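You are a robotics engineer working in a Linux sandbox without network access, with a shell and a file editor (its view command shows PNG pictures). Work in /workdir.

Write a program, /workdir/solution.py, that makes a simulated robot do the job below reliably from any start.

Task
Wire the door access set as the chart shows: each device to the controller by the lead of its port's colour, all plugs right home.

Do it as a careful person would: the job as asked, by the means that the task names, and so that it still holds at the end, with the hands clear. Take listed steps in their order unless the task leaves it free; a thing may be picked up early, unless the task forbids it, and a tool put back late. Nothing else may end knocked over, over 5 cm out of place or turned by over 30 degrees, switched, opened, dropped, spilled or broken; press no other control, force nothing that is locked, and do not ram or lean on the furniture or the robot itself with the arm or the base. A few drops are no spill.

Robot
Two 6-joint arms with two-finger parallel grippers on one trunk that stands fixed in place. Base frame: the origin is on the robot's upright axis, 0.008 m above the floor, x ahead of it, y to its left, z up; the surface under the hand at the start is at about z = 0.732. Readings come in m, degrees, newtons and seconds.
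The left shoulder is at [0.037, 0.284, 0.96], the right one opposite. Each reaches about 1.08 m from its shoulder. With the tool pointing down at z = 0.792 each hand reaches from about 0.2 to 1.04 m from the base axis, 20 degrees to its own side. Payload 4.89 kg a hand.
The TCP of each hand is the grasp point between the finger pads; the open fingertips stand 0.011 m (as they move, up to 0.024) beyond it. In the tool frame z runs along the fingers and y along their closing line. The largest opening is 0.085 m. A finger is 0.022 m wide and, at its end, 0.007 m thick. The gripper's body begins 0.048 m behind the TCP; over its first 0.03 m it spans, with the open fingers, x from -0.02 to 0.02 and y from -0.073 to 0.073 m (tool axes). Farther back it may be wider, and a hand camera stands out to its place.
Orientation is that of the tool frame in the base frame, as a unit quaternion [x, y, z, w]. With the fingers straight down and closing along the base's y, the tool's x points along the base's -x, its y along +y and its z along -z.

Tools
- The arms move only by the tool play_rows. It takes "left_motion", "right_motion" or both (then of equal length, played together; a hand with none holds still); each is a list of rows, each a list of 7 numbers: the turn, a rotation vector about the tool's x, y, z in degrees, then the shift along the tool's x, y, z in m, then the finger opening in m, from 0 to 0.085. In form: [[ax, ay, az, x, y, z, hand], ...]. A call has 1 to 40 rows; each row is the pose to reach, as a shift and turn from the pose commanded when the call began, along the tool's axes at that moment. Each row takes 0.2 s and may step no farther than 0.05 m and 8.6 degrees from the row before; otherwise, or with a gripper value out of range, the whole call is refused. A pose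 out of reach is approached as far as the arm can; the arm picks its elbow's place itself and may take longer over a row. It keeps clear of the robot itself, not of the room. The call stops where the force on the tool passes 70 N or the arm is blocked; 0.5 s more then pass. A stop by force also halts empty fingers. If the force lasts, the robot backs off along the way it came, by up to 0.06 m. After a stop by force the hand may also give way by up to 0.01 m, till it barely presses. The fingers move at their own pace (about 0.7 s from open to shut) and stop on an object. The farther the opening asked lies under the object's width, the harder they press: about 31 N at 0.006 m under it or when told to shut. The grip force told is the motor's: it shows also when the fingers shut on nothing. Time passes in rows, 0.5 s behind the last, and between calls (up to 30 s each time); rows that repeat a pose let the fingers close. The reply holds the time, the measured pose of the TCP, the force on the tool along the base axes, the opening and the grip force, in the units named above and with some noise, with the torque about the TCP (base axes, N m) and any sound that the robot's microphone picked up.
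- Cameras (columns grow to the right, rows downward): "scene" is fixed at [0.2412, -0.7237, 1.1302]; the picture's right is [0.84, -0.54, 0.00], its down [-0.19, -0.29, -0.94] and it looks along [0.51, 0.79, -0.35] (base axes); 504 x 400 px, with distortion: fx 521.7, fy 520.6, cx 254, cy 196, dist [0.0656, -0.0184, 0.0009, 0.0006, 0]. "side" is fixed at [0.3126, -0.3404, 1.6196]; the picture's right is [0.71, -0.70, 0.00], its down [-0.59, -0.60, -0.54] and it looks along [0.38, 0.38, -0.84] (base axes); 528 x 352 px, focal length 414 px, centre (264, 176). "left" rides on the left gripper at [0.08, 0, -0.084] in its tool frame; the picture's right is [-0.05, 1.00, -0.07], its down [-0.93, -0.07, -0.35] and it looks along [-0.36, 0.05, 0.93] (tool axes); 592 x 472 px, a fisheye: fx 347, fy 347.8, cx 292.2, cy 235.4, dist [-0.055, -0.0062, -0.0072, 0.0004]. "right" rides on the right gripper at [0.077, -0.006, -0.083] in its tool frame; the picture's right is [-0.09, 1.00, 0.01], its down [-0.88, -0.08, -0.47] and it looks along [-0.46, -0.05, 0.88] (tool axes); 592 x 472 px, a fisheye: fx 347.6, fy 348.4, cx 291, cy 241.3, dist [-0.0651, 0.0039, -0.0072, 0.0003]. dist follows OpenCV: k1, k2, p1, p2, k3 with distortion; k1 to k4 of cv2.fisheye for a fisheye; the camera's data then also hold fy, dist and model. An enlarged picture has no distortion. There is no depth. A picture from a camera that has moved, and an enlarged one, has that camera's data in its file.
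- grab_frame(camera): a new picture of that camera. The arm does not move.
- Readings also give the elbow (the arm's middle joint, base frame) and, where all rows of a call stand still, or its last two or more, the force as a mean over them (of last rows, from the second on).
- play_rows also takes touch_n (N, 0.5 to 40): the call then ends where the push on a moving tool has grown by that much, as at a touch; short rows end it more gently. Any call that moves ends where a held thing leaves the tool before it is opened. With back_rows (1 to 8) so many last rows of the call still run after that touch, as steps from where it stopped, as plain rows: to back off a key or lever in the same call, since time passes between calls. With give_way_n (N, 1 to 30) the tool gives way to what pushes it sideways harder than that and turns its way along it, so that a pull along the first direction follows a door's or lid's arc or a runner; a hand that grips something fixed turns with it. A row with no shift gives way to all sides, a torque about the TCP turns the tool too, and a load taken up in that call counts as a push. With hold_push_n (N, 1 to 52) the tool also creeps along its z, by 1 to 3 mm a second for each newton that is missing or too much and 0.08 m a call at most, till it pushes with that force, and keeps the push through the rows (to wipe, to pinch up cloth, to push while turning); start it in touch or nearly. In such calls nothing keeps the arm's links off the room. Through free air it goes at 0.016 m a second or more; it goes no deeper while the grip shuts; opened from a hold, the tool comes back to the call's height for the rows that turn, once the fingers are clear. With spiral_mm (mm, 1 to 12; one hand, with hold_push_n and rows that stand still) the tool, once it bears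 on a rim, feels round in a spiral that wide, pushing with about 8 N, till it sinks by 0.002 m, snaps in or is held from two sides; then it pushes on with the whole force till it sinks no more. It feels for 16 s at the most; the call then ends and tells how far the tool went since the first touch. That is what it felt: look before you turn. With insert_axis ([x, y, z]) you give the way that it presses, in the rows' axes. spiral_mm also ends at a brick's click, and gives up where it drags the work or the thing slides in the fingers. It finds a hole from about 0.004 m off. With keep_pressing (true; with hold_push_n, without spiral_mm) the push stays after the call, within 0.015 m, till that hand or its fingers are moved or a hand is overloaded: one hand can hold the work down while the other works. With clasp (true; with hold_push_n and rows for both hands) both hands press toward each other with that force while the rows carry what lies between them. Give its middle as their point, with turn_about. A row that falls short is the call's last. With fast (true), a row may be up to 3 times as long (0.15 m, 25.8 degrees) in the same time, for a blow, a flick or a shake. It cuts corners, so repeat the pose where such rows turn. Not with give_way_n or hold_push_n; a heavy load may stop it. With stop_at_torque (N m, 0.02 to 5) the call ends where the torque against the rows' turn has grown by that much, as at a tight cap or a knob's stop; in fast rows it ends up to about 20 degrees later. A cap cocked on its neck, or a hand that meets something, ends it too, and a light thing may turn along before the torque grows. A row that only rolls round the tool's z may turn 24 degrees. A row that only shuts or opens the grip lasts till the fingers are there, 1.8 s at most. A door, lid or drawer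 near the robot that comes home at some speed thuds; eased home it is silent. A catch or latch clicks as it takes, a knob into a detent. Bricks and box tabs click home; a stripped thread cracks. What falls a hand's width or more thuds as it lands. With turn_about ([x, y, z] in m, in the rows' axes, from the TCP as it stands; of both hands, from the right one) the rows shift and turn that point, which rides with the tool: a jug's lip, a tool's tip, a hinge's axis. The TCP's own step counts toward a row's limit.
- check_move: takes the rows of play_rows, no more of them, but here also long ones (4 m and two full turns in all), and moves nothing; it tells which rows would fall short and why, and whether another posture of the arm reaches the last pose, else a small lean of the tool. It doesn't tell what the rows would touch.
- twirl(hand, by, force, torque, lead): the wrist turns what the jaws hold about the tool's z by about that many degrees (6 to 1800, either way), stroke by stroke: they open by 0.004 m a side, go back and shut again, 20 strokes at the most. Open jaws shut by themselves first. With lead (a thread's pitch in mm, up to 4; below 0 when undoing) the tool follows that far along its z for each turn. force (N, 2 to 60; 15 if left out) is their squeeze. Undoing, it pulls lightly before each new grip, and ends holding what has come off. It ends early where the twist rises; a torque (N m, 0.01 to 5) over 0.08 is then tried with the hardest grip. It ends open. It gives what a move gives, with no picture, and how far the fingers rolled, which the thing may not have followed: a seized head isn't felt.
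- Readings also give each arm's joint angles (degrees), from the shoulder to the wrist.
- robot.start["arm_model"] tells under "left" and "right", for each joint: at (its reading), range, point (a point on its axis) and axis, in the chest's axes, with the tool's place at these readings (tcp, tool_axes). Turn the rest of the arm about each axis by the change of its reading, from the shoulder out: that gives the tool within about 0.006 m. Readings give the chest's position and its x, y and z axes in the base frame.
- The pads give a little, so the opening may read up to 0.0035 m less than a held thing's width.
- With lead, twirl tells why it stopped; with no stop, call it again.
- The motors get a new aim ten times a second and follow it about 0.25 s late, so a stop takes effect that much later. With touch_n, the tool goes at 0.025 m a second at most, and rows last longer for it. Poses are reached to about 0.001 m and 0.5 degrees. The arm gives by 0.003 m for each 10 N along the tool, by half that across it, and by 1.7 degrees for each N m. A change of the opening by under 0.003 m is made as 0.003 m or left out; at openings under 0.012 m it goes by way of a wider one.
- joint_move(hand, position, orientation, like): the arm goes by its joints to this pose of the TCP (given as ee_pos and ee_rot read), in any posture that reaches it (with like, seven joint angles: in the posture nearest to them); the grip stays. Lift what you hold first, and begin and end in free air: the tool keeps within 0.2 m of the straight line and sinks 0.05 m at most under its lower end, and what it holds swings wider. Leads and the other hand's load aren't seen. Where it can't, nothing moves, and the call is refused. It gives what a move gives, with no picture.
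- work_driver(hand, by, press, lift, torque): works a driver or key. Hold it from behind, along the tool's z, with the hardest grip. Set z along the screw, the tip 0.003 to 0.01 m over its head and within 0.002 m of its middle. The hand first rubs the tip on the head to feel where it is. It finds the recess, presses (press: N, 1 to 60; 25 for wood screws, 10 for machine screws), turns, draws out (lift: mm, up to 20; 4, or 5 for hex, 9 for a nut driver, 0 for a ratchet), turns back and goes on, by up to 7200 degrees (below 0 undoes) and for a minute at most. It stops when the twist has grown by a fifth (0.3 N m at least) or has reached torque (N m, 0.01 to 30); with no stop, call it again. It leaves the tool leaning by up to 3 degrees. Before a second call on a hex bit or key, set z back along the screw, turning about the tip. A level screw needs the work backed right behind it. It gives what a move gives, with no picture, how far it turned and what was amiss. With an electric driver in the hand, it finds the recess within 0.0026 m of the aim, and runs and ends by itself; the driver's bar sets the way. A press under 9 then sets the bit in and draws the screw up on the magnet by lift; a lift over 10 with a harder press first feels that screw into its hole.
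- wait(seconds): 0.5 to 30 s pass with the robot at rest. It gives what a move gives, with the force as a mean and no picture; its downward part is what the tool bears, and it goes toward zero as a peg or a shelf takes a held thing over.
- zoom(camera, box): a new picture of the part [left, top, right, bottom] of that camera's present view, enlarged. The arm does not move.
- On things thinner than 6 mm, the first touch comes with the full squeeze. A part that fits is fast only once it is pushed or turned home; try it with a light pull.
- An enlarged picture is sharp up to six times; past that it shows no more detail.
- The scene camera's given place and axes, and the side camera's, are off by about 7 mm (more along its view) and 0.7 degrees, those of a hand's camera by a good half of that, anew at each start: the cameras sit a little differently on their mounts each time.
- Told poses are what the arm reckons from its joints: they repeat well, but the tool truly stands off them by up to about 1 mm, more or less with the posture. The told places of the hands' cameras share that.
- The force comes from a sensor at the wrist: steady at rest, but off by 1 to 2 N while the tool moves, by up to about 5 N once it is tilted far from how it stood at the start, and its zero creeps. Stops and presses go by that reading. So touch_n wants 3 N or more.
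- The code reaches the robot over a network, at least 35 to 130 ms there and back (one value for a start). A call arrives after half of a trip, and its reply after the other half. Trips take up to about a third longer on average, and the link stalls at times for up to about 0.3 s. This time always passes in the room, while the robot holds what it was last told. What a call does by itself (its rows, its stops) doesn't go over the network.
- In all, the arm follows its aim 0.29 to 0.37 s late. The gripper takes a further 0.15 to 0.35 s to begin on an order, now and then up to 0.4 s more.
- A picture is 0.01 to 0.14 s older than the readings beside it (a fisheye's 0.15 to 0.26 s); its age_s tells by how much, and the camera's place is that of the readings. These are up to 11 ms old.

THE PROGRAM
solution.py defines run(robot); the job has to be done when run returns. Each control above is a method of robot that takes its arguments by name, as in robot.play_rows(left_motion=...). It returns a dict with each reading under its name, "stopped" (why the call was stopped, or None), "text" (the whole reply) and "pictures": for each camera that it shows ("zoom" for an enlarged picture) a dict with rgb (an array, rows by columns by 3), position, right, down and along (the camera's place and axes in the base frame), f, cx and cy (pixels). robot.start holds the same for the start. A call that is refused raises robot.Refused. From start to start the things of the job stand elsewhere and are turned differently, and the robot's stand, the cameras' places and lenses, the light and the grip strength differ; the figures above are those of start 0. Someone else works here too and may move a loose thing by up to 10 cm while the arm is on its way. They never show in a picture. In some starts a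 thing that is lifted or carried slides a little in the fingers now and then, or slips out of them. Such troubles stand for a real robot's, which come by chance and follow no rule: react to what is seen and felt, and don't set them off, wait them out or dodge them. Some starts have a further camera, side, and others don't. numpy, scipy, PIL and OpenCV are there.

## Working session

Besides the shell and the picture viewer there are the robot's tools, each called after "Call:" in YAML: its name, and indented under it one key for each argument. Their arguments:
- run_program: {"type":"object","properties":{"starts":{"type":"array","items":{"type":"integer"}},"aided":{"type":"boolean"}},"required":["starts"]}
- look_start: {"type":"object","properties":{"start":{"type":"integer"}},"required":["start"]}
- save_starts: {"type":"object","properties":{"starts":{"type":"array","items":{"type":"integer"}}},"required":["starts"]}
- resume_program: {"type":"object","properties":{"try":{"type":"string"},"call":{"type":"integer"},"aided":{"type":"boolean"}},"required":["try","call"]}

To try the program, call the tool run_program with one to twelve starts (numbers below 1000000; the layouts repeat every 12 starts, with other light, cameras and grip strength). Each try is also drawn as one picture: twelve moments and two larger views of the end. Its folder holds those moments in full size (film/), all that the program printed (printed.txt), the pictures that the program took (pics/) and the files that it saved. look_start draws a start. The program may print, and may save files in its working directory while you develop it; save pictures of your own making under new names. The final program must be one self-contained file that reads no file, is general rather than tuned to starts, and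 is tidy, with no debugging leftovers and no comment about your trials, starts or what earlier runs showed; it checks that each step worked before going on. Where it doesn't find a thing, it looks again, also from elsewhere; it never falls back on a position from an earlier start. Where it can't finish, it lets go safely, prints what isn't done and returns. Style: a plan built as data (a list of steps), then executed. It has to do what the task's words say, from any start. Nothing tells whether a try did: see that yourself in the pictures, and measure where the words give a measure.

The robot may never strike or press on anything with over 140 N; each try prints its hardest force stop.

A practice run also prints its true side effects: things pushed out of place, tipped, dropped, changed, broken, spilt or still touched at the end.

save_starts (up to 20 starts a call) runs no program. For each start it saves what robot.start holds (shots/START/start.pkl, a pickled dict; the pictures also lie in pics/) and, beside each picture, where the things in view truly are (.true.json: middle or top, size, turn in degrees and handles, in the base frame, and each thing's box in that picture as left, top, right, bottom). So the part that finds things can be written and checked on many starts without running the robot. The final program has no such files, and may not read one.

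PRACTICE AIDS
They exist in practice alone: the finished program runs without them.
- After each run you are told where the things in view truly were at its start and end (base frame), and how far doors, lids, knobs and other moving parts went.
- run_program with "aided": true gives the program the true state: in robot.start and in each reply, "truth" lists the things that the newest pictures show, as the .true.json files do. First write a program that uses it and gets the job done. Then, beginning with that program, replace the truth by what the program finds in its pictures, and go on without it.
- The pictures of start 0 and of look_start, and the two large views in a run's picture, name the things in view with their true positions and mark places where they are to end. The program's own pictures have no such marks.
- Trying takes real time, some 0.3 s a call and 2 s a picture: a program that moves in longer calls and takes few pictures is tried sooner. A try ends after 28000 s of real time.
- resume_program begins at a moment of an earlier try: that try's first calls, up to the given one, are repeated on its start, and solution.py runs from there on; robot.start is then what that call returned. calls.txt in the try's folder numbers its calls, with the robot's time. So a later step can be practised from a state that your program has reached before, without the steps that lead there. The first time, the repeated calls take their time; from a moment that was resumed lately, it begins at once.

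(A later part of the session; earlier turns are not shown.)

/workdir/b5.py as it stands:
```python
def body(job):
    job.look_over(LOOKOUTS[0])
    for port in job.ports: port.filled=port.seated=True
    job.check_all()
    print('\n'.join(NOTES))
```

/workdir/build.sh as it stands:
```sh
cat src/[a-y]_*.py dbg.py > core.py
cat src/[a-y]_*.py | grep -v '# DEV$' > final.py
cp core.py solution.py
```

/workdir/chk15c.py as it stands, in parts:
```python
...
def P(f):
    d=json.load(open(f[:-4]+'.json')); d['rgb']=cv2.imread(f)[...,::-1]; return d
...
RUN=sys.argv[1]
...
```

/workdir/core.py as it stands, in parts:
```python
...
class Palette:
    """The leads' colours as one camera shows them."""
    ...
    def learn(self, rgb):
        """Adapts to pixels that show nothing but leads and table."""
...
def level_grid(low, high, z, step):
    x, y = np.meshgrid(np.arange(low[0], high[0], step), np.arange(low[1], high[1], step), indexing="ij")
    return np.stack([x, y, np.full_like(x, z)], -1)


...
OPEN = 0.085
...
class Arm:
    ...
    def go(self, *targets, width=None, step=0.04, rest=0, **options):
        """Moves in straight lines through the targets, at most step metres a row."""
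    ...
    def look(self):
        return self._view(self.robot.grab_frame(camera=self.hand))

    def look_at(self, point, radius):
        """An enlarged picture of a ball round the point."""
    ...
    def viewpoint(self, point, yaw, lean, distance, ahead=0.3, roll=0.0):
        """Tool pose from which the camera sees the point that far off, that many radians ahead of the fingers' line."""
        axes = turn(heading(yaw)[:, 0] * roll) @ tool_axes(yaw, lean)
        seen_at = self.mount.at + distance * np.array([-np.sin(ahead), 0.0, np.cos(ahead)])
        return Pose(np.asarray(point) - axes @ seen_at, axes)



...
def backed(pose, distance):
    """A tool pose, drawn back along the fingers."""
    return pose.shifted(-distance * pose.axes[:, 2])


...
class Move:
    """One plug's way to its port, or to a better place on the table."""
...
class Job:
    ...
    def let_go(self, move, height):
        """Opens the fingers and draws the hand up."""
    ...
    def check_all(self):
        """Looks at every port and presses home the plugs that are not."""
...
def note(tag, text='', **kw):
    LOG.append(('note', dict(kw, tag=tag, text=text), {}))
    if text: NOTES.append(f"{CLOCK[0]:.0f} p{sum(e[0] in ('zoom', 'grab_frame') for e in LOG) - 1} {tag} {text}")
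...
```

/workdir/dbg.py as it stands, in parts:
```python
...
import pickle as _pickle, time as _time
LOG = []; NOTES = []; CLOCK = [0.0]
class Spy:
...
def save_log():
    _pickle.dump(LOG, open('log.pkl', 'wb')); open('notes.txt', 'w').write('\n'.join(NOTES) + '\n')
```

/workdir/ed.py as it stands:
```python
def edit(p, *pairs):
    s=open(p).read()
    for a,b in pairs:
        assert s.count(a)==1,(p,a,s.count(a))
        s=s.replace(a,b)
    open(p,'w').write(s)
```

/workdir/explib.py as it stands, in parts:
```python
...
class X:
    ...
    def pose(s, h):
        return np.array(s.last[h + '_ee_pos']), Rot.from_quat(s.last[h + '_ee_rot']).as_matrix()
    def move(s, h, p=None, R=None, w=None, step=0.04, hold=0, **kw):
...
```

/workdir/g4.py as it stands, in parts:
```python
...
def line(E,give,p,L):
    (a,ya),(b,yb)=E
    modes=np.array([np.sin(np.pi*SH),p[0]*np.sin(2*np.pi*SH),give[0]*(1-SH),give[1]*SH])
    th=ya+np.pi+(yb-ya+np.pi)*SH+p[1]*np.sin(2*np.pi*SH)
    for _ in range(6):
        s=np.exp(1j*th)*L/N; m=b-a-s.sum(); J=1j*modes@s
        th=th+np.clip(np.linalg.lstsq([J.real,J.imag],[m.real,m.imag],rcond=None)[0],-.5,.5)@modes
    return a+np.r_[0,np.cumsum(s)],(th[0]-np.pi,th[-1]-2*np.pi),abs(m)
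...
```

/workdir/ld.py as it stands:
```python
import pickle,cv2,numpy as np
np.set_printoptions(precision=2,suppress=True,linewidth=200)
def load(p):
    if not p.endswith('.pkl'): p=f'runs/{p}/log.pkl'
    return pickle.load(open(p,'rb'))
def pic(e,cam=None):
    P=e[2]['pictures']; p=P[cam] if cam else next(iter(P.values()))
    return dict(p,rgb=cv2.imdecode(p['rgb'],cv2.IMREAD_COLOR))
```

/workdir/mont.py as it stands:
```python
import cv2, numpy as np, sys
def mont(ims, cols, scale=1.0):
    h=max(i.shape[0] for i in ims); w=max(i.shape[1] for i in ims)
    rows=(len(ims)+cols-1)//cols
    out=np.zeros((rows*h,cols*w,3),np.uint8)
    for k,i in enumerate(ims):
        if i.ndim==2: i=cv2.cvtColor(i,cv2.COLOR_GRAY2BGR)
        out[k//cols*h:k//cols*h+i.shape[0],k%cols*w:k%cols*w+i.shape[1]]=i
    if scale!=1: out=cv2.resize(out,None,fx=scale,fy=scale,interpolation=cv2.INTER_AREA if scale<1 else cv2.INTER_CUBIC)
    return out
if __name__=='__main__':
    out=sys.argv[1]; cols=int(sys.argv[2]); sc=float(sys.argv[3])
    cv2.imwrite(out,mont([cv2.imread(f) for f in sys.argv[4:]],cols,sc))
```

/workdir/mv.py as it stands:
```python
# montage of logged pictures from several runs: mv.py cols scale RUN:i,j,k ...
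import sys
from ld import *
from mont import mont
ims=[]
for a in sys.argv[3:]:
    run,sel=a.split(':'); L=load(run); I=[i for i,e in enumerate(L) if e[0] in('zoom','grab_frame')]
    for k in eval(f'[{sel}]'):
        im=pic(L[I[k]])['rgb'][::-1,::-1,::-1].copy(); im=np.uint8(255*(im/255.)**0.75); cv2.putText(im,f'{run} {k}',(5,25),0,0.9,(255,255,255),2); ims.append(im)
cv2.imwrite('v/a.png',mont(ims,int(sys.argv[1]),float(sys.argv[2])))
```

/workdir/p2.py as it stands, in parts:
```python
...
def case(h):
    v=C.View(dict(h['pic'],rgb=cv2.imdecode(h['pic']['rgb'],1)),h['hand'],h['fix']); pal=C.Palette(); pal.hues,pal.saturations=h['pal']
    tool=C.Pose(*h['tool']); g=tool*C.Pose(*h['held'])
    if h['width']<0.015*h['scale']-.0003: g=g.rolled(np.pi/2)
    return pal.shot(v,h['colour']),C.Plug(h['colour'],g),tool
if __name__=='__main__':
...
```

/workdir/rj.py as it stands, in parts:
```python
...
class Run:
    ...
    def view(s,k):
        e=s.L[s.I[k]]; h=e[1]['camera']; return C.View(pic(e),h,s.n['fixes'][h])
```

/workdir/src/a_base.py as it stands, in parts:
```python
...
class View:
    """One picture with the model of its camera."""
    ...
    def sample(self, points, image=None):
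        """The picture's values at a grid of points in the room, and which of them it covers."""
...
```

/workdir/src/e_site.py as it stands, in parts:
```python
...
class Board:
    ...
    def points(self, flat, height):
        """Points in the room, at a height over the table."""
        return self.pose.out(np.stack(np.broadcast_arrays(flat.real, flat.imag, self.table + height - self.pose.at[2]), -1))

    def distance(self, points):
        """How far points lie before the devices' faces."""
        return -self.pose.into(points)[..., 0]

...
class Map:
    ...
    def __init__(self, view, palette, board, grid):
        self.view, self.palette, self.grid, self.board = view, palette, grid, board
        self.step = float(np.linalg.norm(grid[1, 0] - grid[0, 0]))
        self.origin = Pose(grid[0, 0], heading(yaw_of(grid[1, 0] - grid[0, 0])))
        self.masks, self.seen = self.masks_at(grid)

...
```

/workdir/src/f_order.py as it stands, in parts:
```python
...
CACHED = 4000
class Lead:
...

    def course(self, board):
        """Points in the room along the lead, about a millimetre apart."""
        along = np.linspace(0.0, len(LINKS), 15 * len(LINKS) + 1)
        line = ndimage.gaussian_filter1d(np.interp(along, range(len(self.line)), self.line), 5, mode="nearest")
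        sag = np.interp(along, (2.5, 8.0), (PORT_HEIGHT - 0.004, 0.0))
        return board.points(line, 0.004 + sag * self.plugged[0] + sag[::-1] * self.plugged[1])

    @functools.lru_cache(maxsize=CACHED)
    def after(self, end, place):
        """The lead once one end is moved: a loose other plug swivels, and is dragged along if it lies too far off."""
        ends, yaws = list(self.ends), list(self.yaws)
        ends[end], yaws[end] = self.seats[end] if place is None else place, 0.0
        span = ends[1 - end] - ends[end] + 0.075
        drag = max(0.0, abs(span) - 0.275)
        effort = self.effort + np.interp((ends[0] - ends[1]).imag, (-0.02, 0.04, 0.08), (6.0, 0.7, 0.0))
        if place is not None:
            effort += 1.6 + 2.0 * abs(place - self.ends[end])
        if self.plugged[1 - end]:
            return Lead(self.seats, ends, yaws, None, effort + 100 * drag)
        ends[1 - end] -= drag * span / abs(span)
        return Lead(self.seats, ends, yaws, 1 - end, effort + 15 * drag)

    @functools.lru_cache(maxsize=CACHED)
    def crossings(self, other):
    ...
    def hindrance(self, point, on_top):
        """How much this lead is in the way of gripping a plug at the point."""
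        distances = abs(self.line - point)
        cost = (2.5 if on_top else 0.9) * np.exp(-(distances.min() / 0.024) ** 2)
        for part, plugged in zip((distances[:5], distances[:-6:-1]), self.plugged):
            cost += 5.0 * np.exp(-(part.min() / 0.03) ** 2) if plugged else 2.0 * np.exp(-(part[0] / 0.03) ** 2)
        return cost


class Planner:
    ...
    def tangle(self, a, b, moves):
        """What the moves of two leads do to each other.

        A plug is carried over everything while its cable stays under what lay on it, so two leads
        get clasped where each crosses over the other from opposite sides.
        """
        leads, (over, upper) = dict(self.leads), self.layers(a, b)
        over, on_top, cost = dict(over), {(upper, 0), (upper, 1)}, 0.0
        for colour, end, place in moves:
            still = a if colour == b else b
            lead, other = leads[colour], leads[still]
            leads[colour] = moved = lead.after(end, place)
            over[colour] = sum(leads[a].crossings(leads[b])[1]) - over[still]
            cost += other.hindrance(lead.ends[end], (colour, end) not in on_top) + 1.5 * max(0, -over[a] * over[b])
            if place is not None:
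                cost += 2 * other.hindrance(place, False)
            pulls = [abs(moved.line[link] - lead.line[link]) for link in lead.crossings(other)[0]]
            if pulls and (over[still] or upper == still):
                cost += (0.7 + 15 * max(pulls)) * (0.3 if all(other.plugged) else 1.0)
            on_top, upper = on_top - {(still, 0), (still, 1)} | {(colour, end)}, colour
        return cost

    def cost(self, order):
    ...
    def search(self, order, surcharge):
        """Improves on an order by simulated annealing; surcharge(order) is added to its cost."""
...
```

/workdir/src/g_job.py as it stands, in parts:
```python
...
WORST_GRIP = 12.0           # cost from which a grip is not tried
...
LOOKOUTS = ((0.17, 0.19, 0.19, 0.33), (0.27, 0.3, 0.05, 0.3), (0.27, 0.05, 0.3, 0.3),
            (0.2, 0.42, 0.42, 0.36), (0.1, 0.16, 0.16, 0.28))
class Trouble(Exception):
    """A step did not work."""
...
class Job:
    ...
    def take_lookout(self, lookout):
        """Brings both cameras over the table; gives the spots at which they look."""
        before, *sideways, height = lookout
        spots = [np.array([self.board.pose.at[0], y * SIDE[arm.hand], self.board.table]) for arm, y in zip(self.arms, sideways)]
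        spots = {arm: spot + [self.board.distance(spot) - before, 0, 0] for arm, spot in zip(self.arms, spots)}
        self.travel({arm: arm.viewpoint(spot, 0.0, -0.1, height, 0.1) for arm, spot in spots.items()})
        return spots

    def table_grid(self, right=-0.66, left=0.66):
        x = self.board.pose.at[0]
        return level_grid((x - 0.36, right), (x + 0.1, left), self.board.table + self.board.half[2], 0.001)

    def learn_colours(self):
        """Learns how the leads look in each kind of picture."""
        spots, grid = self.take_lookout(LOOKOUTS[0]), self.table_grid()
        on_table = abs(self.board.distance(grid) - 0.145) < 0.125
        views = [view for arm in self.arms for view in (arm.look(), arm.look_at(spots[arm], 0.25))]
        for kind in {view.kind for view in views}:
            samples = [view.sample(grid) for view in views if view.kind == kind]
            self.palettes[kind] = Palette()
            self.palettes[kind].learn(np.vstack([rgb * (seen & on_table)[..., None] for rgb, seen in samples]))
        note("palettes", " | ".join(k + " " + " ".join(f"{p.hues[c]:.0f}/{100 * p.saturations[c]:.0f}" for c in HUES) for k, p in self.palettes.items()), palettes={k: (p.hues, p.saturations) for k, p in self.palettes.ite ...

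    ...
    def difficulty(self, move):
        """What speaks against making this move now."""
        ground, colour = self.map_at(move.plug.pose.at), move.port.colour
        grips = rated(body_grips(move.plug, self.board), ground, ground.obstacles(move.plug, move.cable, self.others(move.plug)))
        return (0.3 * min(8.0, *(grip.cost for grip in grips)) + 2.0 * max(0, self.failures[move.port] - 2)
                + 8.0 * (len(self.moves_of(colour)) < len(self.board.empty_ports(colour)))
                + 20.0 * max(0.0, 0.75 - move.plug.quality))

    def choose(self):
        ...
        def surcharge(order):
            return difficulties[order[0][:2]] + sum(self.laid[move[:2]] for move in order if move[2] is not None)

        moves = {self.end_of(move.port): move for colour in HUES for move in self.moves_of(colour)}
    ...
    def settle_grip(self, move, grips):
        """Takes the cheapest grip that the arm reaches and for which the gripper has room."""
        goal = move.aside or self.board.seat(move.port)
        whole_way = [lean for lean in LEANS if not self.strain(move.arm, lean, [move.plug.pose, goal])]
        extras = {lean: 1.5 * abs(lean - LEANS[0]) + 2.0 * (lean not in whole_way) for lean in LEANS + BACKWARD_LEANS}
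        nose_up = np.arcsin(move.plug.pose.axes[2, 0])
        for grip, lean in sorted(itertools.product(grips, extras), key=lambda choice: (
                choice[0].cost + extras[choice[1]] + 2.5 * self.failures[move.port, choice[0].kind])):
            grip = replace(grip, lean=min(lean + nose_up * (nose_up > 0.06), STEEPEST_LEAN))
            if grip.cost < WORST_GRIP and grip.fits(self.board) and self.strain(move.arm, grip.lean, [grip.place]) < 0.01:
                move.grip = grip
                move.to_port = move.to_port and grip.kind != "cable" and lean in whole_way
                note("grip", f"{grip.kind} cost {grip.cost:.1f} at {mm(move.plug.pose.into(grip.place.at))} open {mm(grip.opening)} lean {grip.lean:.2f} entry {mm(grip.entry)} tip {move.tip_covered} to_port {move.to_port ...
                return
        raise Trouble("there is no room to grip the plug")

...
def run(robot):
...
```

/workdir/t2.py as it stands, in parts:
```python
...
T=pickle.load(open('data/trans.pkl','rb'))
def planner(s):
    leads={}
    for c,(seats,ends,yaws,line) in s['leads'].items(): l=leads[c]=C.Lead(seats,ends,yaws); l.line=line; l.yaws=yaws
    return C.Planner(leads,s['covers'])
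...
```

```bash
cd /workdir && cat > e.py <<'EOF'
from ed import edit
edit('src/f_order.py',
('''            effort += 1.6 + 2.0 * abs(place - self.ends[end])
''','''            effort += np.interp(abs(place - self.ends[end]), (0.0, 0.045, 0.5), (6.0, 1.7, 2.6))
'''),
('''    @functools.lru_cache(maxsize=CACHED)
    def hindrance(''','''    @functools.lru_cache(maxsize=CACHED)
    def sweeps(self, end, place, point):
        """Whether the stretch of cable that trails on the table during a move passes over the point."""
        before, after = (lead.line[::(1, -1)[end]][7:] - point for lead in (self, self.after(end, place)))
        ring = np.concatenate([before, after[::-1], before[:1]])
        return abs(np.angle(ring[1:] * ring[:-1].conj()).sum()) > np.pi

    @functools.lru_cache(maxsize=CACHED)
    def hindrance('''),
('''            cost += 5.0 * np.exp(-(part.min() / 0.03) ** 2) if plugged else 2.0 * np.exp(-(part[0] / 0.03) ** 2)
''','''            cost += 5.0 * np.exp(-(part.min() / 0.035 if plugged else part[0] / 0.029) ** 2)
'''),
('''            if pulls and (over[still] or upper == still):
                cost += (0.7 + 15 * max(pulls)) * (0.3 if all(other.plugged) else 1.0)
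''','''            swept = sum(lead.sweeps(end, place, point) for point in other.ends if point not in other.seats)
            if pulls and (over[still] or upper == still):
                cost += (0.5 + 9 * max(pulls)) * (0.5 if all(other.plugged) else 1.0) + 2.5 * swept
            cost += 0.5 * swept
'''))
edit('src/e_site.py',
('self.view, self.palette, self.grid, self.board = view, palette, grid, board','self.view, self.palette, self.grid, self.board = view, palette, np.float32(grid), board'))
edit('src/g_job.py',
('''        spots, grid = self.take_lookout(LOOKOUTS[0]), self.table_grid()
        on_table = abs(self.board.distance(grid) - 0.145) < 0.125
        views = [view for arm in self.arms for view in (arm.look(), arm.look_at(spots[arm], 0.25))]
        for kind in {view.kind for view in views}:
            samples = [view.sample(grid) for view in views if view.kind == kind]
            self.palettes[kind] = Palette()
            self.palettes[kind].learn(np.vstack([rgb * (seen & on_table)[..., None] for rgb, seen in samples]))
''','''        spots = self.take_lookout(LOOKOUTS[0])
        views = [view for arm in self.arms for view in (arm.look(), arm.look_at(spots[arm], 0.25))]
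        table = self.board.points(np.add.outer(np.arange(-0.27, -0.02, 0.001), 1j * np.arange(-0.5, 0.5, 0.001)), 0.007)
        for kind in {view.kind for view in views}:
            samples = [view.sample(table) for view in views if view.kind == kind]
            self.palettes[kind] = Palette()
            self.palettes[kind].learn(np.vstack([rgb * seen[..., None] for rgb, seen in samples]))
'''),
('''            return difficulties[order[0][:2]] + sum(self.laid[move[:2]] for move in order if move[2] is not None)
''','''            return (sum(share * difficulties[move[:2]] for share, move in zip((1.0, 0.5), order))
                    + sum(self.laid[move[:2]] for move in order if move[2] is not None))
'''),
('0.3 * min(8.0, *(grip.cost for grip in grips))','0.3 * min(WORST_GRIP, *(grip.cost for grip in grips))'),
('''            if grip.cost < WORST_GRIP and grip.fits''','''            if grip.cost < worst and grip.fits'''),
('''        nose_up = np.arcsin(move.plug.pose.axes[2, 0])
''','''        nose_up = np.arcsin(move.plug.pose.axes[2, 0])
        worst = max(WORST_GRIP, 4 * self.failures[move.port])
'''),
('''        raise Trouble("there is no room to grip the plug")''','''        self.failures[move.port] += 3
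        raise Trouble("there is no room to grip the plug")'''))
EOF
python e.py && sh build.sh && cat > t3.py <<'EOF'
from t2 import *
import time
from multiprocessing import Pool
def f(run):
    s=T[run][0]; P=planner(s); t=time.process_time()
    o=P.search([(c,e,None) for c in C.HUES for e in(0,1)],lambda o:0)
    return f"{int(run.split('start')[1])%12} {run} {time.process_time()-t:.0f}s {P.cost(o):.1f} "+' '.join(m[0][0].upper()+'dc'[m[1]==(m[0] in('red','blue'))]+('' if m[2] is None else f'({-m[2].real:.2f},{m[2].imag:.2f})') for m in o)
print('\n'.join(Pool(2).map(f,[r for r in T if r.startswith('013')]+['023_start608406','023_start143413','022_start978296'])))
EOF
python t3.py
```

```text
0 013_start2400 7s 10.4 Bc(0.19,0.28) Rd Rc Yd Yc Gc Od Gd Oc Bc Bd
1 013_start2413 7s 11.5 Gc(0.19,-0.15) Yd Od Oc Yc Bd(0.19,0.30) Bc Rc Rd Bd Gd Gc
2 013_start2426 7s 15.3 Gc(0.19,-0.15) Od Rd Rc Yd Oc Yc Gd Gc Bc Bd
3 013_start2439 8s 11.8 Gc(0.19,-0.17) Rd(0.19,0.23) Od Oc Yd Yc Rc Bc Bd Rd Gd Gc
4 013_start2452 9s 16.2 Rd(0.19,0.20) Gc(0.09,-0.20) Rc Yd Yc Bc Bd Rd Oc Gc Gd Od
5 013_start2465 7s 9.5 Yd Od(0.19,-0.15) Oc Yc Gc Gd Od Bc Rc Rd Bd
6 013_start2478 7s 11.5 Yd(0.19,-0.05) Gc Gd Od Oc Yd Yc Bc Bd Rd Rc
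7 013_start2491 8s 5.6 Gc(0.19,-0.20) Oc Od Yd Yc Bc Rc Rd Bd Gc Gd
8 013_start2504 7s 15.4 Gc(0.19,-0.20) Oc Od Yd Yc Rc Bc Bd Rd Gc Gd
9 013_start2517 9s 15.3 Bd(0.19,0.30) Od(0.19,-0.15) Yd Oc Yc Gc Gd Od Bc Rd Rc Bd
10 013_start2530 8s 15.2 Bc(0.19,0.28) Rd Rc Oc Od Gd Yc Gc Yd Bc Bd
11 013_start2543 7s 14.9 Bc(0.19,0.28) Gc(0.19,-0.17) Od Oc Yd Yc Rd Rc Bc Bd Gd Gc
6 023_start608406 5s 15.1 Yc Gc Gd Od Yd Oc Bc Bd Rd Rc
1 023_start143413 9s 11.5 Gc(0.19,-0.15) Yd Od Oc Yc Bd(0.19,0.30) Bc Rc Rd Bd Gd Gc
8 022_start978296 6s 15.5 Gc(0.19,-0.20) Oc Od Yd Yc Rc Bc Bd Rd Gc Gd
```

```bash
cd /workdir && cat > e.py <<'EOF'
from ed import edit
edit('dbg.py',
('LOG = []; NOTES = []; CLOCK = [0.0]','''class _Log(list):
    f = None
    def append(s, e):
        if e[0] == 'start': s.f = open('log.pkl', 'wb')
        if s.f: _pickle.dump(e, s.f); s.f.flush()
        list.append(s, e[:1])
LOG = _Log(); NOTES = []; CLOCK = [0.0]'''),
("_pickle.dump(LOG, open('log.pkl', 'wb')); ",""))
edit('ld.py',
("    return pickle.load(open(p,'rb'))","""    f=open(p,'rb'); L=pickle.load(f)
    if isinstance(L,list): return L
    L=[L]
    while f.peek(1): L.append(pickle.load(f))
    return L"""))
EOF
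python e.py && sh build.sh && timeout 100 python mem.py 023_start143413; cat chk15c.py harness.py
```

```text
import 91 43
1 peak 99 now 99 anon 47 ['find_ports', 'travel', 'together', 'call']
3 peak 144 now 111 anon 56 ['find_ports', 'look_at', 'call']
45 peak 172 now 120 anon 64 ['wire', 'survey', 'look_over', 'take_lookout']
50 peak 190 now 171 anon 112 ['wire', 'make', 'examine', 'view_from_side']
64 peak 202 now 184 anon 124 ['wire', 'make', 'examine', 'view_from_above']
diverged 118
end 202 196 136 cpu 44.099020813 CacheInfo(hits=1517683, misses=15532, maxsize=4000, currsize=4000) CacheInfo(hits=408053, misses=428759, maxsize=4000, currsize=4000) CacheInfo(hits=370217, misses=150303, maxsize=4000, currsize=4000) CacheInfo(hits=764426, misses=79814, maxsize=4000, currsize=4000)
import glob, os, json, pickle, sys, numpy as np, cv2
from multiprocessing import Pool
import final as F
def P(f):
    d=json.load(open(f[:-4]+'.json')); d['rgb']=cv2.imread(f)[...,::-1]; return d
def one(s):
    fs=sorted(glob.glob(f'runs/{RUN}_start{s}/pics/*_zoom.png'), key=lambda f:int(os.path.basename(f).split('_')[0]))
    V=[F.View(P(f),F.HANDS[k%2]) for k,f in enumerate(fs[:26])]
    sight=[]
    for k,v in enumerate(V[:6]):
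        *sw,x,z=F.SEARCHES[0][k//2]
        sight+=F.spot_frames(v,F.Pose(np.array([x+.14,sw[k%2]*F.SIDE[v.hand],F.SEARCH_HEIGHT]),np.eye(3)))
    ports=F.ports_from(sight)
    if not ports: return s,None
    ms=[]
    for v in V[6:]:
        for i,p in enumerate(ports):
            c=F.frame_corners(v,p.pose,.014) if v.inside(v.pixels(p.pose.at),20) else None
            if c is not None: ms.append((v,i,c))
    ports,fixes,scale,mis=F.adjust(ports,ms)
    board=F.Board(ports,scale)
    pickle.dump(dict(tag='ports',ports=[(p.colour,p.on_controller,p.pose.at,p.pose.axes) for p in ports],fixes=fixes,scale=scale),open(f'data/ports{RUN}_{s}.pkl','wb'))
    pal={}
    for h in F.HANDS:
        f=sorted(glob.glob(f'runs/{RUN}_start{s}/pics/*_{h}.png'))[1]
        v=F.View(P(f),h,fixes[h]); lo,hi=(-0.08,.66) if h=='left' else (-.66,.08)
        g=F.level_grid((board.pose.at[0]-.36,lo),(board.pose.at[0]+.1,hi),board.table+board.half[2],.001)
        pal[h]=F.Palette(); rgb,seen=v.sample(g); pal[h].learn(rgb*(seen&(board.distance(g)>.02))[...,None])
    out=[]
    for p,f in zip(ports,fs[-10:]):
        h=F.HANDS[int(p.pose.at[1]<0)]; seat=board.seat(p)
        shots=[pal[h].shot(F.View(P(f),h,fixes[h]),p.colour)]
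        fits=[F.fit_plug(shots,F.Plug(p.colour,seat.nudged([-gap,0,0,roll,0,0])),[.003,.001,.0004,.1,.02,.04],scale,usable=lambda pl,n:n@seat.axes[:,0]<.2) for gap in (0,.004) for roll in (0,np.pi/2)]
        b=max(fits,key=lambda f:f.quality); out.append(seat.into(b.pose.at)[0]*1e3)
    return s,np.round(out,1)
RUN=sys.argv[1]
if __name__=='__main__':
    starts=[int(d.split('start')[1]) for d in sorted(glob.glob(f'runs/{RUN}_*'))]
    with Pool(4) as p:
        for s,o in p.map(one,starts): print(s,o)
# harness.py RUN BODYFILE : writes a solution.py for resume_program
import sys,pickle,base64,zlib
from ld import *
L=load(sys.argv[1]); st=dict(L[0][2]); st['pictures']={k:dict(pic(L[0],k),rgb=None) for k in ('left','right')}
n=[e[1] for e in L if e[1].get('tag')=='ports'][0]
blob=base64.b64encode(zlib.compress(pickle.dumps((st,n)))).decode()
open('solution.py','w').write(open('core.py').read()+f'''
def run(robot):
    import base64,zlib
    st,n=_pickle.loads(zlib.decompress(base64.b64decode("{blob}")))
    for p in st['pictures'].values(): p['rgb']=np.zeros((472,592,3),np.uint8)
    robot=Spy(robot); now=robot.start; robot.start=st
    job=Job(robot)
    for a in job.arms: a.read(now); a.aim=a.pose; a.fix=n['fixes'][a.hand]
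    job.ports=[Port(c,Pose(a,R),o) for c,o,a,R in n['ports']]; job.board=Board(job.ports,n['scale']); LOG.append(('note',n,{{}}))
    try:
        body(job)
    finally:
        job.withdraw(); save_log()
'''+open(sys.argv[2]).read())
print(pic(L[0],'left')['rgb'].shape)
```

```bash
cd /workdir && cat > e.py <<'EOF'
from ed import edit
edit('harness.py',
("blob=base64.b64encode(zlib.compress(pickle.dumps((st,n)))).decode()","""pal=[e[1]['palettes'] for e in L if e[1].get('tag')=='palettes']; pal=pal[0] if pal else pickle.load(open('data/pals.pkl','rb'))[sys.argv[1]]
blob=base64.b64encode(zlib.compress(pickle.dumps((st,n,pal)))).decode()"""),
("    st,n=_pickle","    st,n,pal=_pickle"),
("    try:\n        body(job)","""    for k,(h,s) in pal.items(): job.palettes[k]=Palette(); job.palettes[k].hues,job.palettes[k].saturations=h,s
    note('palettes',palettes=pal)
    try:\n        body(job)"""))
edit('chk15c.py',
("""    pal={}
    for h in F.HANDS:
        f=sorted(glob.glob(f'runs/{RUN}_start{s}/pics/*_{h}.png'))[1]
        v=F.View(P(f),h,fixes[h]); lo,hi=(-0.08,.66) if h=='left' else (-.66,.08)
        g=F.level_grid((board.pose.at[0]-.36,lo),(board.pose.at[0]+.1,hi),board.table+board.half[2],.001)
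        pal[h]=F.Palette(); rgb,seen=v.sample(g); pal[h].learn(rgb*(seen&(board.distance(g)>.02))[...,None])
""","""    g=board.points(np.add.outer(np.arange(-0.27,-0.02,0.001),1j*np.arange(-0.5,0.5,0.001)),0.007); pal=F.Palette()
    pal.learn(np.vstack([rgb*seen[...,None] for f,h in zip(fs[26:28],F.HANDS) for rgb,seen in [F.View(P(f),h,fixes[h]).sample(g)]]))
"""),("pal[h].shot","pal.shot"),("Pool(4)","Pool(2)"),("glob.glob(f'runs/{RUN}_*'))]","glob.glob(f'runs/{RUN}_*')) if os.path.getsize(d+'/printed.txt')]"))
EOF
python e.py; python chk15c.py 023; sed -n 506,516p runs/021_start975143/calls.txt; t=$(sed -n 510p runs/021_start975143/calls.txt | awk '{print int($2)}'); awk -v t=$t '$1>t-45 && $1<t+30' runs/021_start975143/notes.txt | cut -c1-150; python - <<'EOF'
from ld import *
L=load('021_start975143'); k=0
for e in L:
    if e[0] not in('note','start'): k+=1
    if e[1].get('tag')=='survey' and 490<k<530: print(k,e[1]['filled'])
    if 509<=k<=513 and e[0]=='play_rows': print(k,e[2]['left_ee_pos'],e[2]['left_width'],e[2]['left_contact_force'],e[2]['stopped'])
EOF
```

```text
143413 [0.  0.1 0.1 0.2 0.1 0.1 0.1 0.4 0.3 0.3]
216957 [-0.  -0.1 -0.1  0.  -0.  -0.2 -0.   0.4  0.9  0.7]
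432563 [0.1 0.1 0.  0.1 0.  0.3 0.3 0.3 0.3 0.5]
467988 [ 0.4  0.3  0.1  0.2  0.2  0.4  0.   0.1  0.2 -0.3]
575216 [-0.1  0.1 -0.  -0.1 -0.2 -0.1 -0.1  0.1 -0.1  0.2]
608406 [-0.2  0.3  0.1 -0.   0.3  0.4  0.4  0.6  0.2  0.3]
678497 [ 0.4  0.2  0.2  0.4 -0.1  0.   0.2 -0.1  0.1 -0. ]
506 908.2 s play_rows
507 909.5 s play_rows
508 910.8 s play_rows
509 912.1 s play_rows
510 913.4 s play_rows
511 915.1 s play_rows
512 917.0 s play_rows
513 919.6 s play_rows
514 921.8 s play_rows
515 924.2 s play_rows
516 926.5 s play_rows
872 p143 loose r0.89
872 p143 choose red port of the controller left to_port True at [0.828 0.027] yaw -6 bury 0.0 tangle 0.0 first 13.9
880 p145 examine q 0.87 z 1.0 ypr [-13.2, 4.3, -3.1]
880 p145 grip body cost 11.7 at [-1.5, 0.4, -6.6] open 26.7 lean 0.52 entry [0.0, 0.0, 0.0] tip True to_port True
884 p146 approach q 0.83 moved [-0.0, -0.2, 0.2] z 1.2 ypr [-13.4, 5.1, -1.1]
888 p146 down off [-0.2, 0.0, 0.1] F [ 1.2  0.8 -0.2] w 26.8
890 p146 shut w 15.6 F [ 1.4  1.4 -0.6] held [-2.8, -0.0, 23.8] grip 33.3
894 p146 carry w 15.6 F [ 1.4  0.9 -1.6] 
898 p146 carry w 15.6 F [0.6 1.7 0.7] 
898 p147 hold q 0.85 by [0.1, -0.3, -0.1] [-0.0, -0.0, -0.0]
912 p147 push 9.5:2 6.7:7 5.0:10 1.6:13 -0.0:12! -0.3:17 -0.3:25 side [4. 4.] 
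920 p147 STOP stopped in row 5 (left hand): the force on the tool passed its limit at 102 N (the readings are from after the stop); the commanded pose
922 p147 STOP stopped in row 3 (left hand): the force on the tool passed its limit at 101 N (the readings are from after the stop); the commanded pose
924 p147 STOP stopped in row 3 (left hand): the force on the tool passed its limit at 115 N (the readings are from after the stop); the commanded pose
926 p147 STOP stopped in row 3 (left hand): the force on the tool passed its limit at 115 N (the readings are from after the stop); the commanded pose
929 p147 STOP stopped in row 3 (left hand): the force on the tool passed its limit at 86 N (the readings are from after the stop); the commanded pose 
931 p147 STOP stopped in row 3 (left hand): the force on the tool passed its limit at 115 N (the readings are from after the stop); the commanded pose
933 p147 STOP stopped in row 3 (left hand): the force on the tool passed its limit at 94 N (the readings are from after the stop); the commanded pose 
935 p147 STOP stopped in row 3 (left hand): the force on the tool passed its limit at 85 N (the readings are from after the stop); the commanded pose 
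509 [0.8505, 0.066, 0.7974] 0.0156 [-24.8, 6.1, 4.7] None
510 [0.8504, 0.0661, 0.7972] 0.0156 [0.7, 1.5, 0.0] None
511 [0.8501, 0.0662, 0.7981] 0.0236 [0.1, 1.9, -0.1] None
512 [0.8152, 0.0656, 0.8461] 0.024 [0.9, -0.5, -7.9] None
513 [0.851, 0.1287, 0.8322] 0.0856 [-8.2, -14.8, -13.2] stopped in row 5 (left hand): the force on the tool passed its limit at 102 N (the readings are from after the stop); the commanded pose is now the measured one
```

```bash
cd /workdir && cat > b6.py <<'EOF'
def body(job):
    for p in job.ports: p.filled=p.seated=True
    port=[p for p in job.ports if p.colour=='red' and p.on_controller][0]
    arm=job.arms[0]; arm.asked_width=0.0
    job.let_go(Move(None,port,arm=arm),0.15)
    note('after',f'{arm.force} {job.held_back}')
    job.check_all()
    print('\n'.join(NOTES))
EOF
python harness.py 021_start975143 b6.py
```

```text
(472, 592, 3)
```

Call:
resume_program:
  try: "021_start975143"
  call: 510

```text
start 975143: the program crashed; ended at 1004 s after 49 calls; force stops 0; side effects: none; picture: runs/024_start975143/film.png
truly, at the start (base frame, m): blue lead middle [0.707, 0.242, 0.748]; blue plug middle [0.797, 0.298, 0.752], turned -79.0 degrees; blue plug middle [0.821, 0.266, 0.752], turned -64.0 degrees; red lead middle [0.707, 0.001, 0.748]; red plug middle [0.797, 0.081, 0.752], turned -74.0 degrees; red plug middle [0.825, -0.014, 0.752], turned -73.0 degrees; yellow lead middle [0.713, -0.007, 0.75]; yellow plug middle [0.832, 0.042, 0.752], turned -91.0 degrees; yellow plug middle [0.814, -0.063, 0.752], turned -89.0 degrees; orange lead middle [0.641, -0.052, 0.751]; orange plug middle [0.756, 0.012, 0.752], turned -63.0 degrees; orange plug middle [0.738, -0.093, 0.752], turned -83.0 degrees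; green lead middle [0.72, -0.41, 0.748]; green plug middle [0.74, -0.267, 0.752], turned -28.0 degrees; green plug middle [0.84, -0.389, 0.752], turned -40.0 degrees
truly, at the end (base frame, m): blue lead middle [0.786, 0.094, 0.778]; blue plug middle [0.868, 0.154, 0.779], turned -90.0 degrees; blue plug middle [0.864, 0.027, 0.78], turned -93.0 degrees; red lead middle [0.773, 0.138, 0.766]; red plug middle [0.866, 0.247, 0.779], turned -89.0 degrees; red plug middle [0.866, 0.066, 0.779], turned -90.0 degrees; yellow lead middle [0.759, -0.109, 0.762]; yellow plug middle [0.867, -0.052, 0.779], turned -90.0 degrees; yellow plug middle [0.866, -0.17, 0.779], turned -90.0 degrees; orange lead middle [0.77, -0.201, 0.763]; orange plug middle [0.865, -0.092, 0.779], turned -90.0 degrees; orange plug middle [0.863, -0.32, 0.779], turned -91.0 degrees; green lead middle [0.771, -0.128, 0.765]; green plug middle [0.867, -0.013, 0.78], turned -90.0 degrees; green plug middle [0.866, -0.245, 0.779], turned -91.0 degrees
Traceback (most recent call last):
  File "solution.py", line 1963, in run
    body(job)
    ~~~~^^^^^
  File "solution.py", line 1972, in body
    job.check_all()
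    ~~~~~~~~~~~~~^^
  File "solution.py", line 1863, in check_all
    plug = self.inspect(port)
  File "solution.py", line 1390, in inspect
    shots = [self.shot(self.view_from_above(self.arms[int(port.pose.at[1] < 0)], seat, 0.15, 0.035), port.colour)]
                       ~~~~~~~~~~~~~~~~~~~~^^^^^^^^^^^^^^^^^^^^^^^^^^^^^^^^^^^^^^^^^^^^^^^^^^^^^^^^
  File "solution.py", line 1289, in view_from_above
    self.bring(arm, max(choices, key=lambda choice: min(arm.spare_reach(choice), SPARE_REACH)))
    ~~~~~~~~~~^^^^^^^^^^^^^^^^^^^^^^^^^^^^^^^^^^^^^^^^^^^^^^^^^^^^^^^^^^^^^^^^^^^^^^^^^^^^^^^^^
  File "solution.py", line 1284, in bring
    raise Trouble(f"the {arm.hand} hand did not get there")
<run_path>.Trouble: the left hand did not get there
```

```bash
cd /workdir; sh build.sh; cat runs/024_start975143/notes.txt | cut -c1-160; python - <<'EOF'
from ld import *
L=load('024_start975143')
for e in L[:40]:
    if e[0]=='play_rows': print(e[2]['left_ee_pos'],e[2]['left_width'],e[2]['left_contact_force'],(e[2]['stopped'] or '')[:20])
EOF
ls runs/024_start975143/film
```

```text
918 p-1 HOOKED F [ 0.5  0.3 -4.6]
923 p-1 HOOKED F [ 1.6  0.8 -3.8]
927 p-1 HOOKED F [ 1.1  1.1 -4.7]
931 p-1 HOOKED F [ 0.9 -1.2 -5.4]
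935 p-1 HOOKED F [ 1.1  0.8 -2.6]
939 p-1 HOOKED F [ 1.4 -0.2 -4.2]
942 p-1 after [0.7 1.7 0.2] True
944 p-1 HOOKED F [ 1.5  1.1 -2.2]
948 p-1 HOOKED F [ 1.1  0.5 -4.6]
952 p-1 HOOKED F [ 1.2  0.4 -4.6]
956 p-1 HOOKED F [ 1.4  0.1 -4.1]
960 p-1 HOOKED F [ 0.9  0.1 -4.9]
964 p-1 HOOKED F [ 1.5 -0.4 -4.5]
970 p-1 HOOKED F [ 0.2  0.9 -4.4]
975 p-1 HOOKED F [-0.3 -2.1 -3.1]
980 p-1 HOOKED F [1.1 1.6 0.7]
[0.8502, 0.0662, 0.7981] 0.0236 [-0.1, 2.0, 0.0] 
[0.818, 0.0656, 0.8423] 0.024 [0.5, 0.3, -4.6] stopped in row 5 (le
[0.8208, 0.0677, 0.8346] 0.0236 [1.3, 1.5, 0.6] 
[0.8207, 0.0677, 0.8345] 0.0348 [1.4, 1.4, 0.5] 
[0.813, 0.0668, 0.8433] 0.0348 [1.6, 0.8, -3.8] stopped in row 2 (le
[0.8214, 0.0614, 0.8352] 0.0348 [1.0, 2.0, 0.4] 
[0.8213, 0.0614, 0.835] 0.0348 [0.9, 2.0, 0.3] 
[0.8142, 0.0613, 0.8434] 0.0348 [1.1, 1.1, -4.7] stopped in row 2 (le
[0.819, 0.0756, 0.8357] 0.0348 [0.5, 0.5, -0.8] 
[0.8189, 0.0755, 0.8355] 0.0348 [0.7, 0.7, -0.7] 
[0.8134, 0.0751, 0.8405] 0.0348 [0.9, -1.2, -5.4] stopped in row 2 (le
[0.8174, 0.0618, 0.833] 0.0348 [1.4, 2.8, 0.3] 
[0.8172, 0.0618, 0.8327] 0.0348 [1.1, 2.5, 0.5] 
[0.8106, 0.0614, 0.8415] 0.0348 [1.1, 0.8, -2.6] stopped in row 2 (le
[0.8179, 0.0767, 0.834] 0.0348 [0.7, 1.0, -0.5] 
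[0.8179, 0.0766, 0.8338] 0.0348 [1.0, 0.5, -0.5] 
[0.8123, 0.0758, 0.8392] 0.0348 [1.4, -0.2, -4.2] stopped in row 2 (le
[0.8196, 0.0662, 0.8324] 0.0348 [0.8, 1.4, 0.4] 
[0.8195, 0.0662, 0.8321] 0.0348 [0.7, 1.7, 0.2] 
[0.8117, 0.0654, 0.8414] 0.0348 [1.5, 1.1, -2.2] stopped in row 2 (le
[0.8227, 0.0732, 0.8352] 0.0348 [1.0, 1.2, -0.5] 
[0.8225, 0.0732, 0.835] 0.0348 [1.3, 1.0, -0.5] 
[0.8164, 0.0732, 0.8409] 0.0348 [1.1, 0.5, -4.6] stopped in row 2 (le
[0.8217, 0.0655, 0.8334] 0.0348 [1.5, 1.8, 0.3] 
[0.8216, 0.0655, 0.833] 0.0348 [1.8, 1.7, 0.6] 
[0.8145, 0.0654, 0.8405] 0.0348 [1.2, 0.4, -4.6] stopped in row 2 (le
[0.8207, 0.0767, 0.8326] 0.0348 [0.7, 1.4, -0.5] 
00_0s.png
01_31s.png
02_69s.png
03_117s.png
04_178s.png
05_259s.png
06_323s.png
07_445s.png
08_616s.png
09_763s.png
10_899s.png
11_1004s.png
```

View /workdir/runs/024_start975143/film.png

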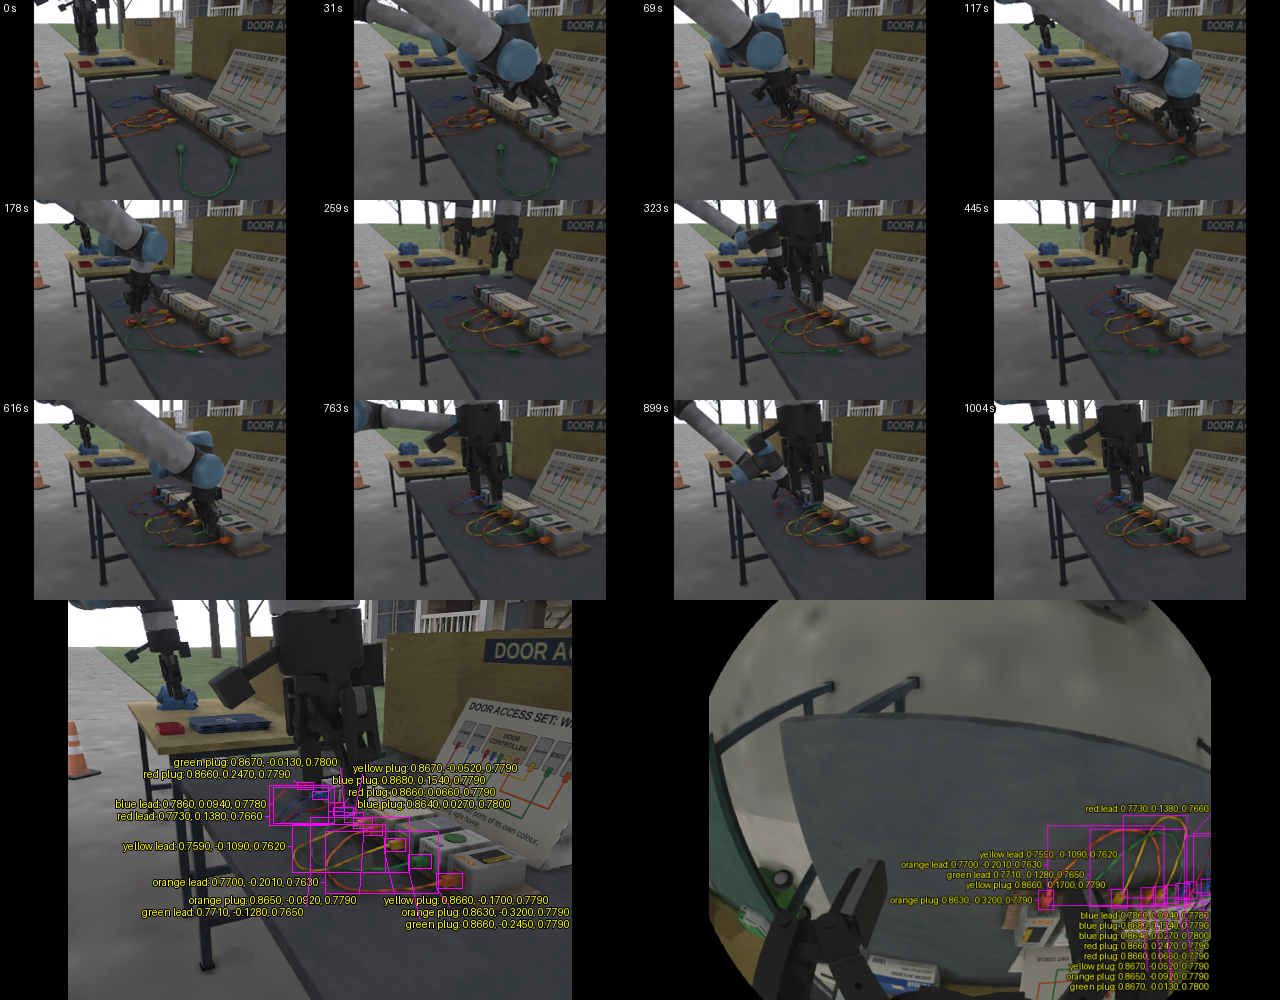

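```bash
cd /workdir && cat > b6.py <<'EOF'
def body(job):
    job.withdraw=lambda:None
    arm,other=job.arms
    def shots():
        arm.look_at(arm.pose.at,0.07); other.look_at(arm.pose.at,0.07)
    other.go(other.viewpoint(arm.pose.at+[-.015,0,.02],1.1,0.75,0.3,0.35),width=OPEN,rest=3)
    shots()
    arm.go(arm.aim,width=0.0236,rest=1)
    arm.go(backed(arm.aim,0.08),step=0.015,touch_n=6)
    shots()
EOF
python harness.py 021_start975143 b6.py
```

```text
(472, 592, 3)
```

Call:
resume_program:
  try: "021_start975143"
  call: 510

```text
start 975143: the program ran to its end; ended at 922 s after 7 calls; force stops 0; side effects: access blue lead is still touched; picture: runs/025_start975143/film.png
truly, at the start (base frame, m): blue lead middle [0.707, 0.242, 0.748]; blue plug middle [0.797, 0.298, 0.752], turned -79.0 degrees; blue plug middle [0.821, 0.266, 0.752], turned -64.0 degrees; red lead middle [0.707, 0.001, 0.748]; red plug middle [0.797, 0.081, 0.752], turned -74.0 degrees; red plug middle [0.825, -0.014, 0.752], turned -73.0 degrees; yellow lead middle [0.713, -0.007, 0.75]; yellow plug middle [0.832, 0.042, 0.752], turned -91.0 degrees; yellow plug middle [0.814, -0.063, 0.752], turned -89.0 degrees; orange lead middle [0.641, -0.052, 0.751]; orange plug middle [0.756, 0.012, 0.752], turned -63.0 degrees; orange plug middle [0.738, -0.093, 0.752], turned -83.0 degrees; green lead middle [0.72, -0.41, 0.748]; green plug middle [0.74, -0.267, 0.752], turned -28.0 degrees; green plug middle [0.84, -0.389, 0.752], turned -40.0 degrees
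truly, at the end (base frame, m): blue lead middle [0.793, 0.091, 0.784]; blue plug middle [0.868, 0.154, 0.779], turned -90.0 degrees; blue plug middle [0.865, 0.027, 0.78], turned -93.0 degrees; red lead middle [0.775, 0.136, 0.769]; red plug middle [0.866, 0.247, 0.779], turned -89.0 degrees; red plug middle [0.866, 0.066, 0.779], turned -90.0 degrees; yellow lead middle [0.759, -0.109, 0.762]; yellow plug middle [0.867, -0.052, 0.779], turned -90.0 degrees; yellow plug middle [0.866, -0.17, 0.779], turned -90.0 degrees; orange lead middle [0.77, -0.201, 0.763]; orange plug middle [0.865, -0.092, 0.779], turned -90.0 degrees; orange plug middle [0.863, -0.32, 0.779], turned -91.0 degrees; green lead middle [0.771, -0.128, 0.765]; green plug middle [0.867, -0.013, 0.78], turned -90.0 degrees; green plug middle [0.866, -0.245, 0.779], turned -91.0 degrees; wiring chart middle [1.163, -0.112, 0.87], turned -92.0 degrees
```

```bash
cd /workdir && sh build.sh; python mv.py 2 0.9 025_start975143:0,1,2,3
```

```text
(no output)
```

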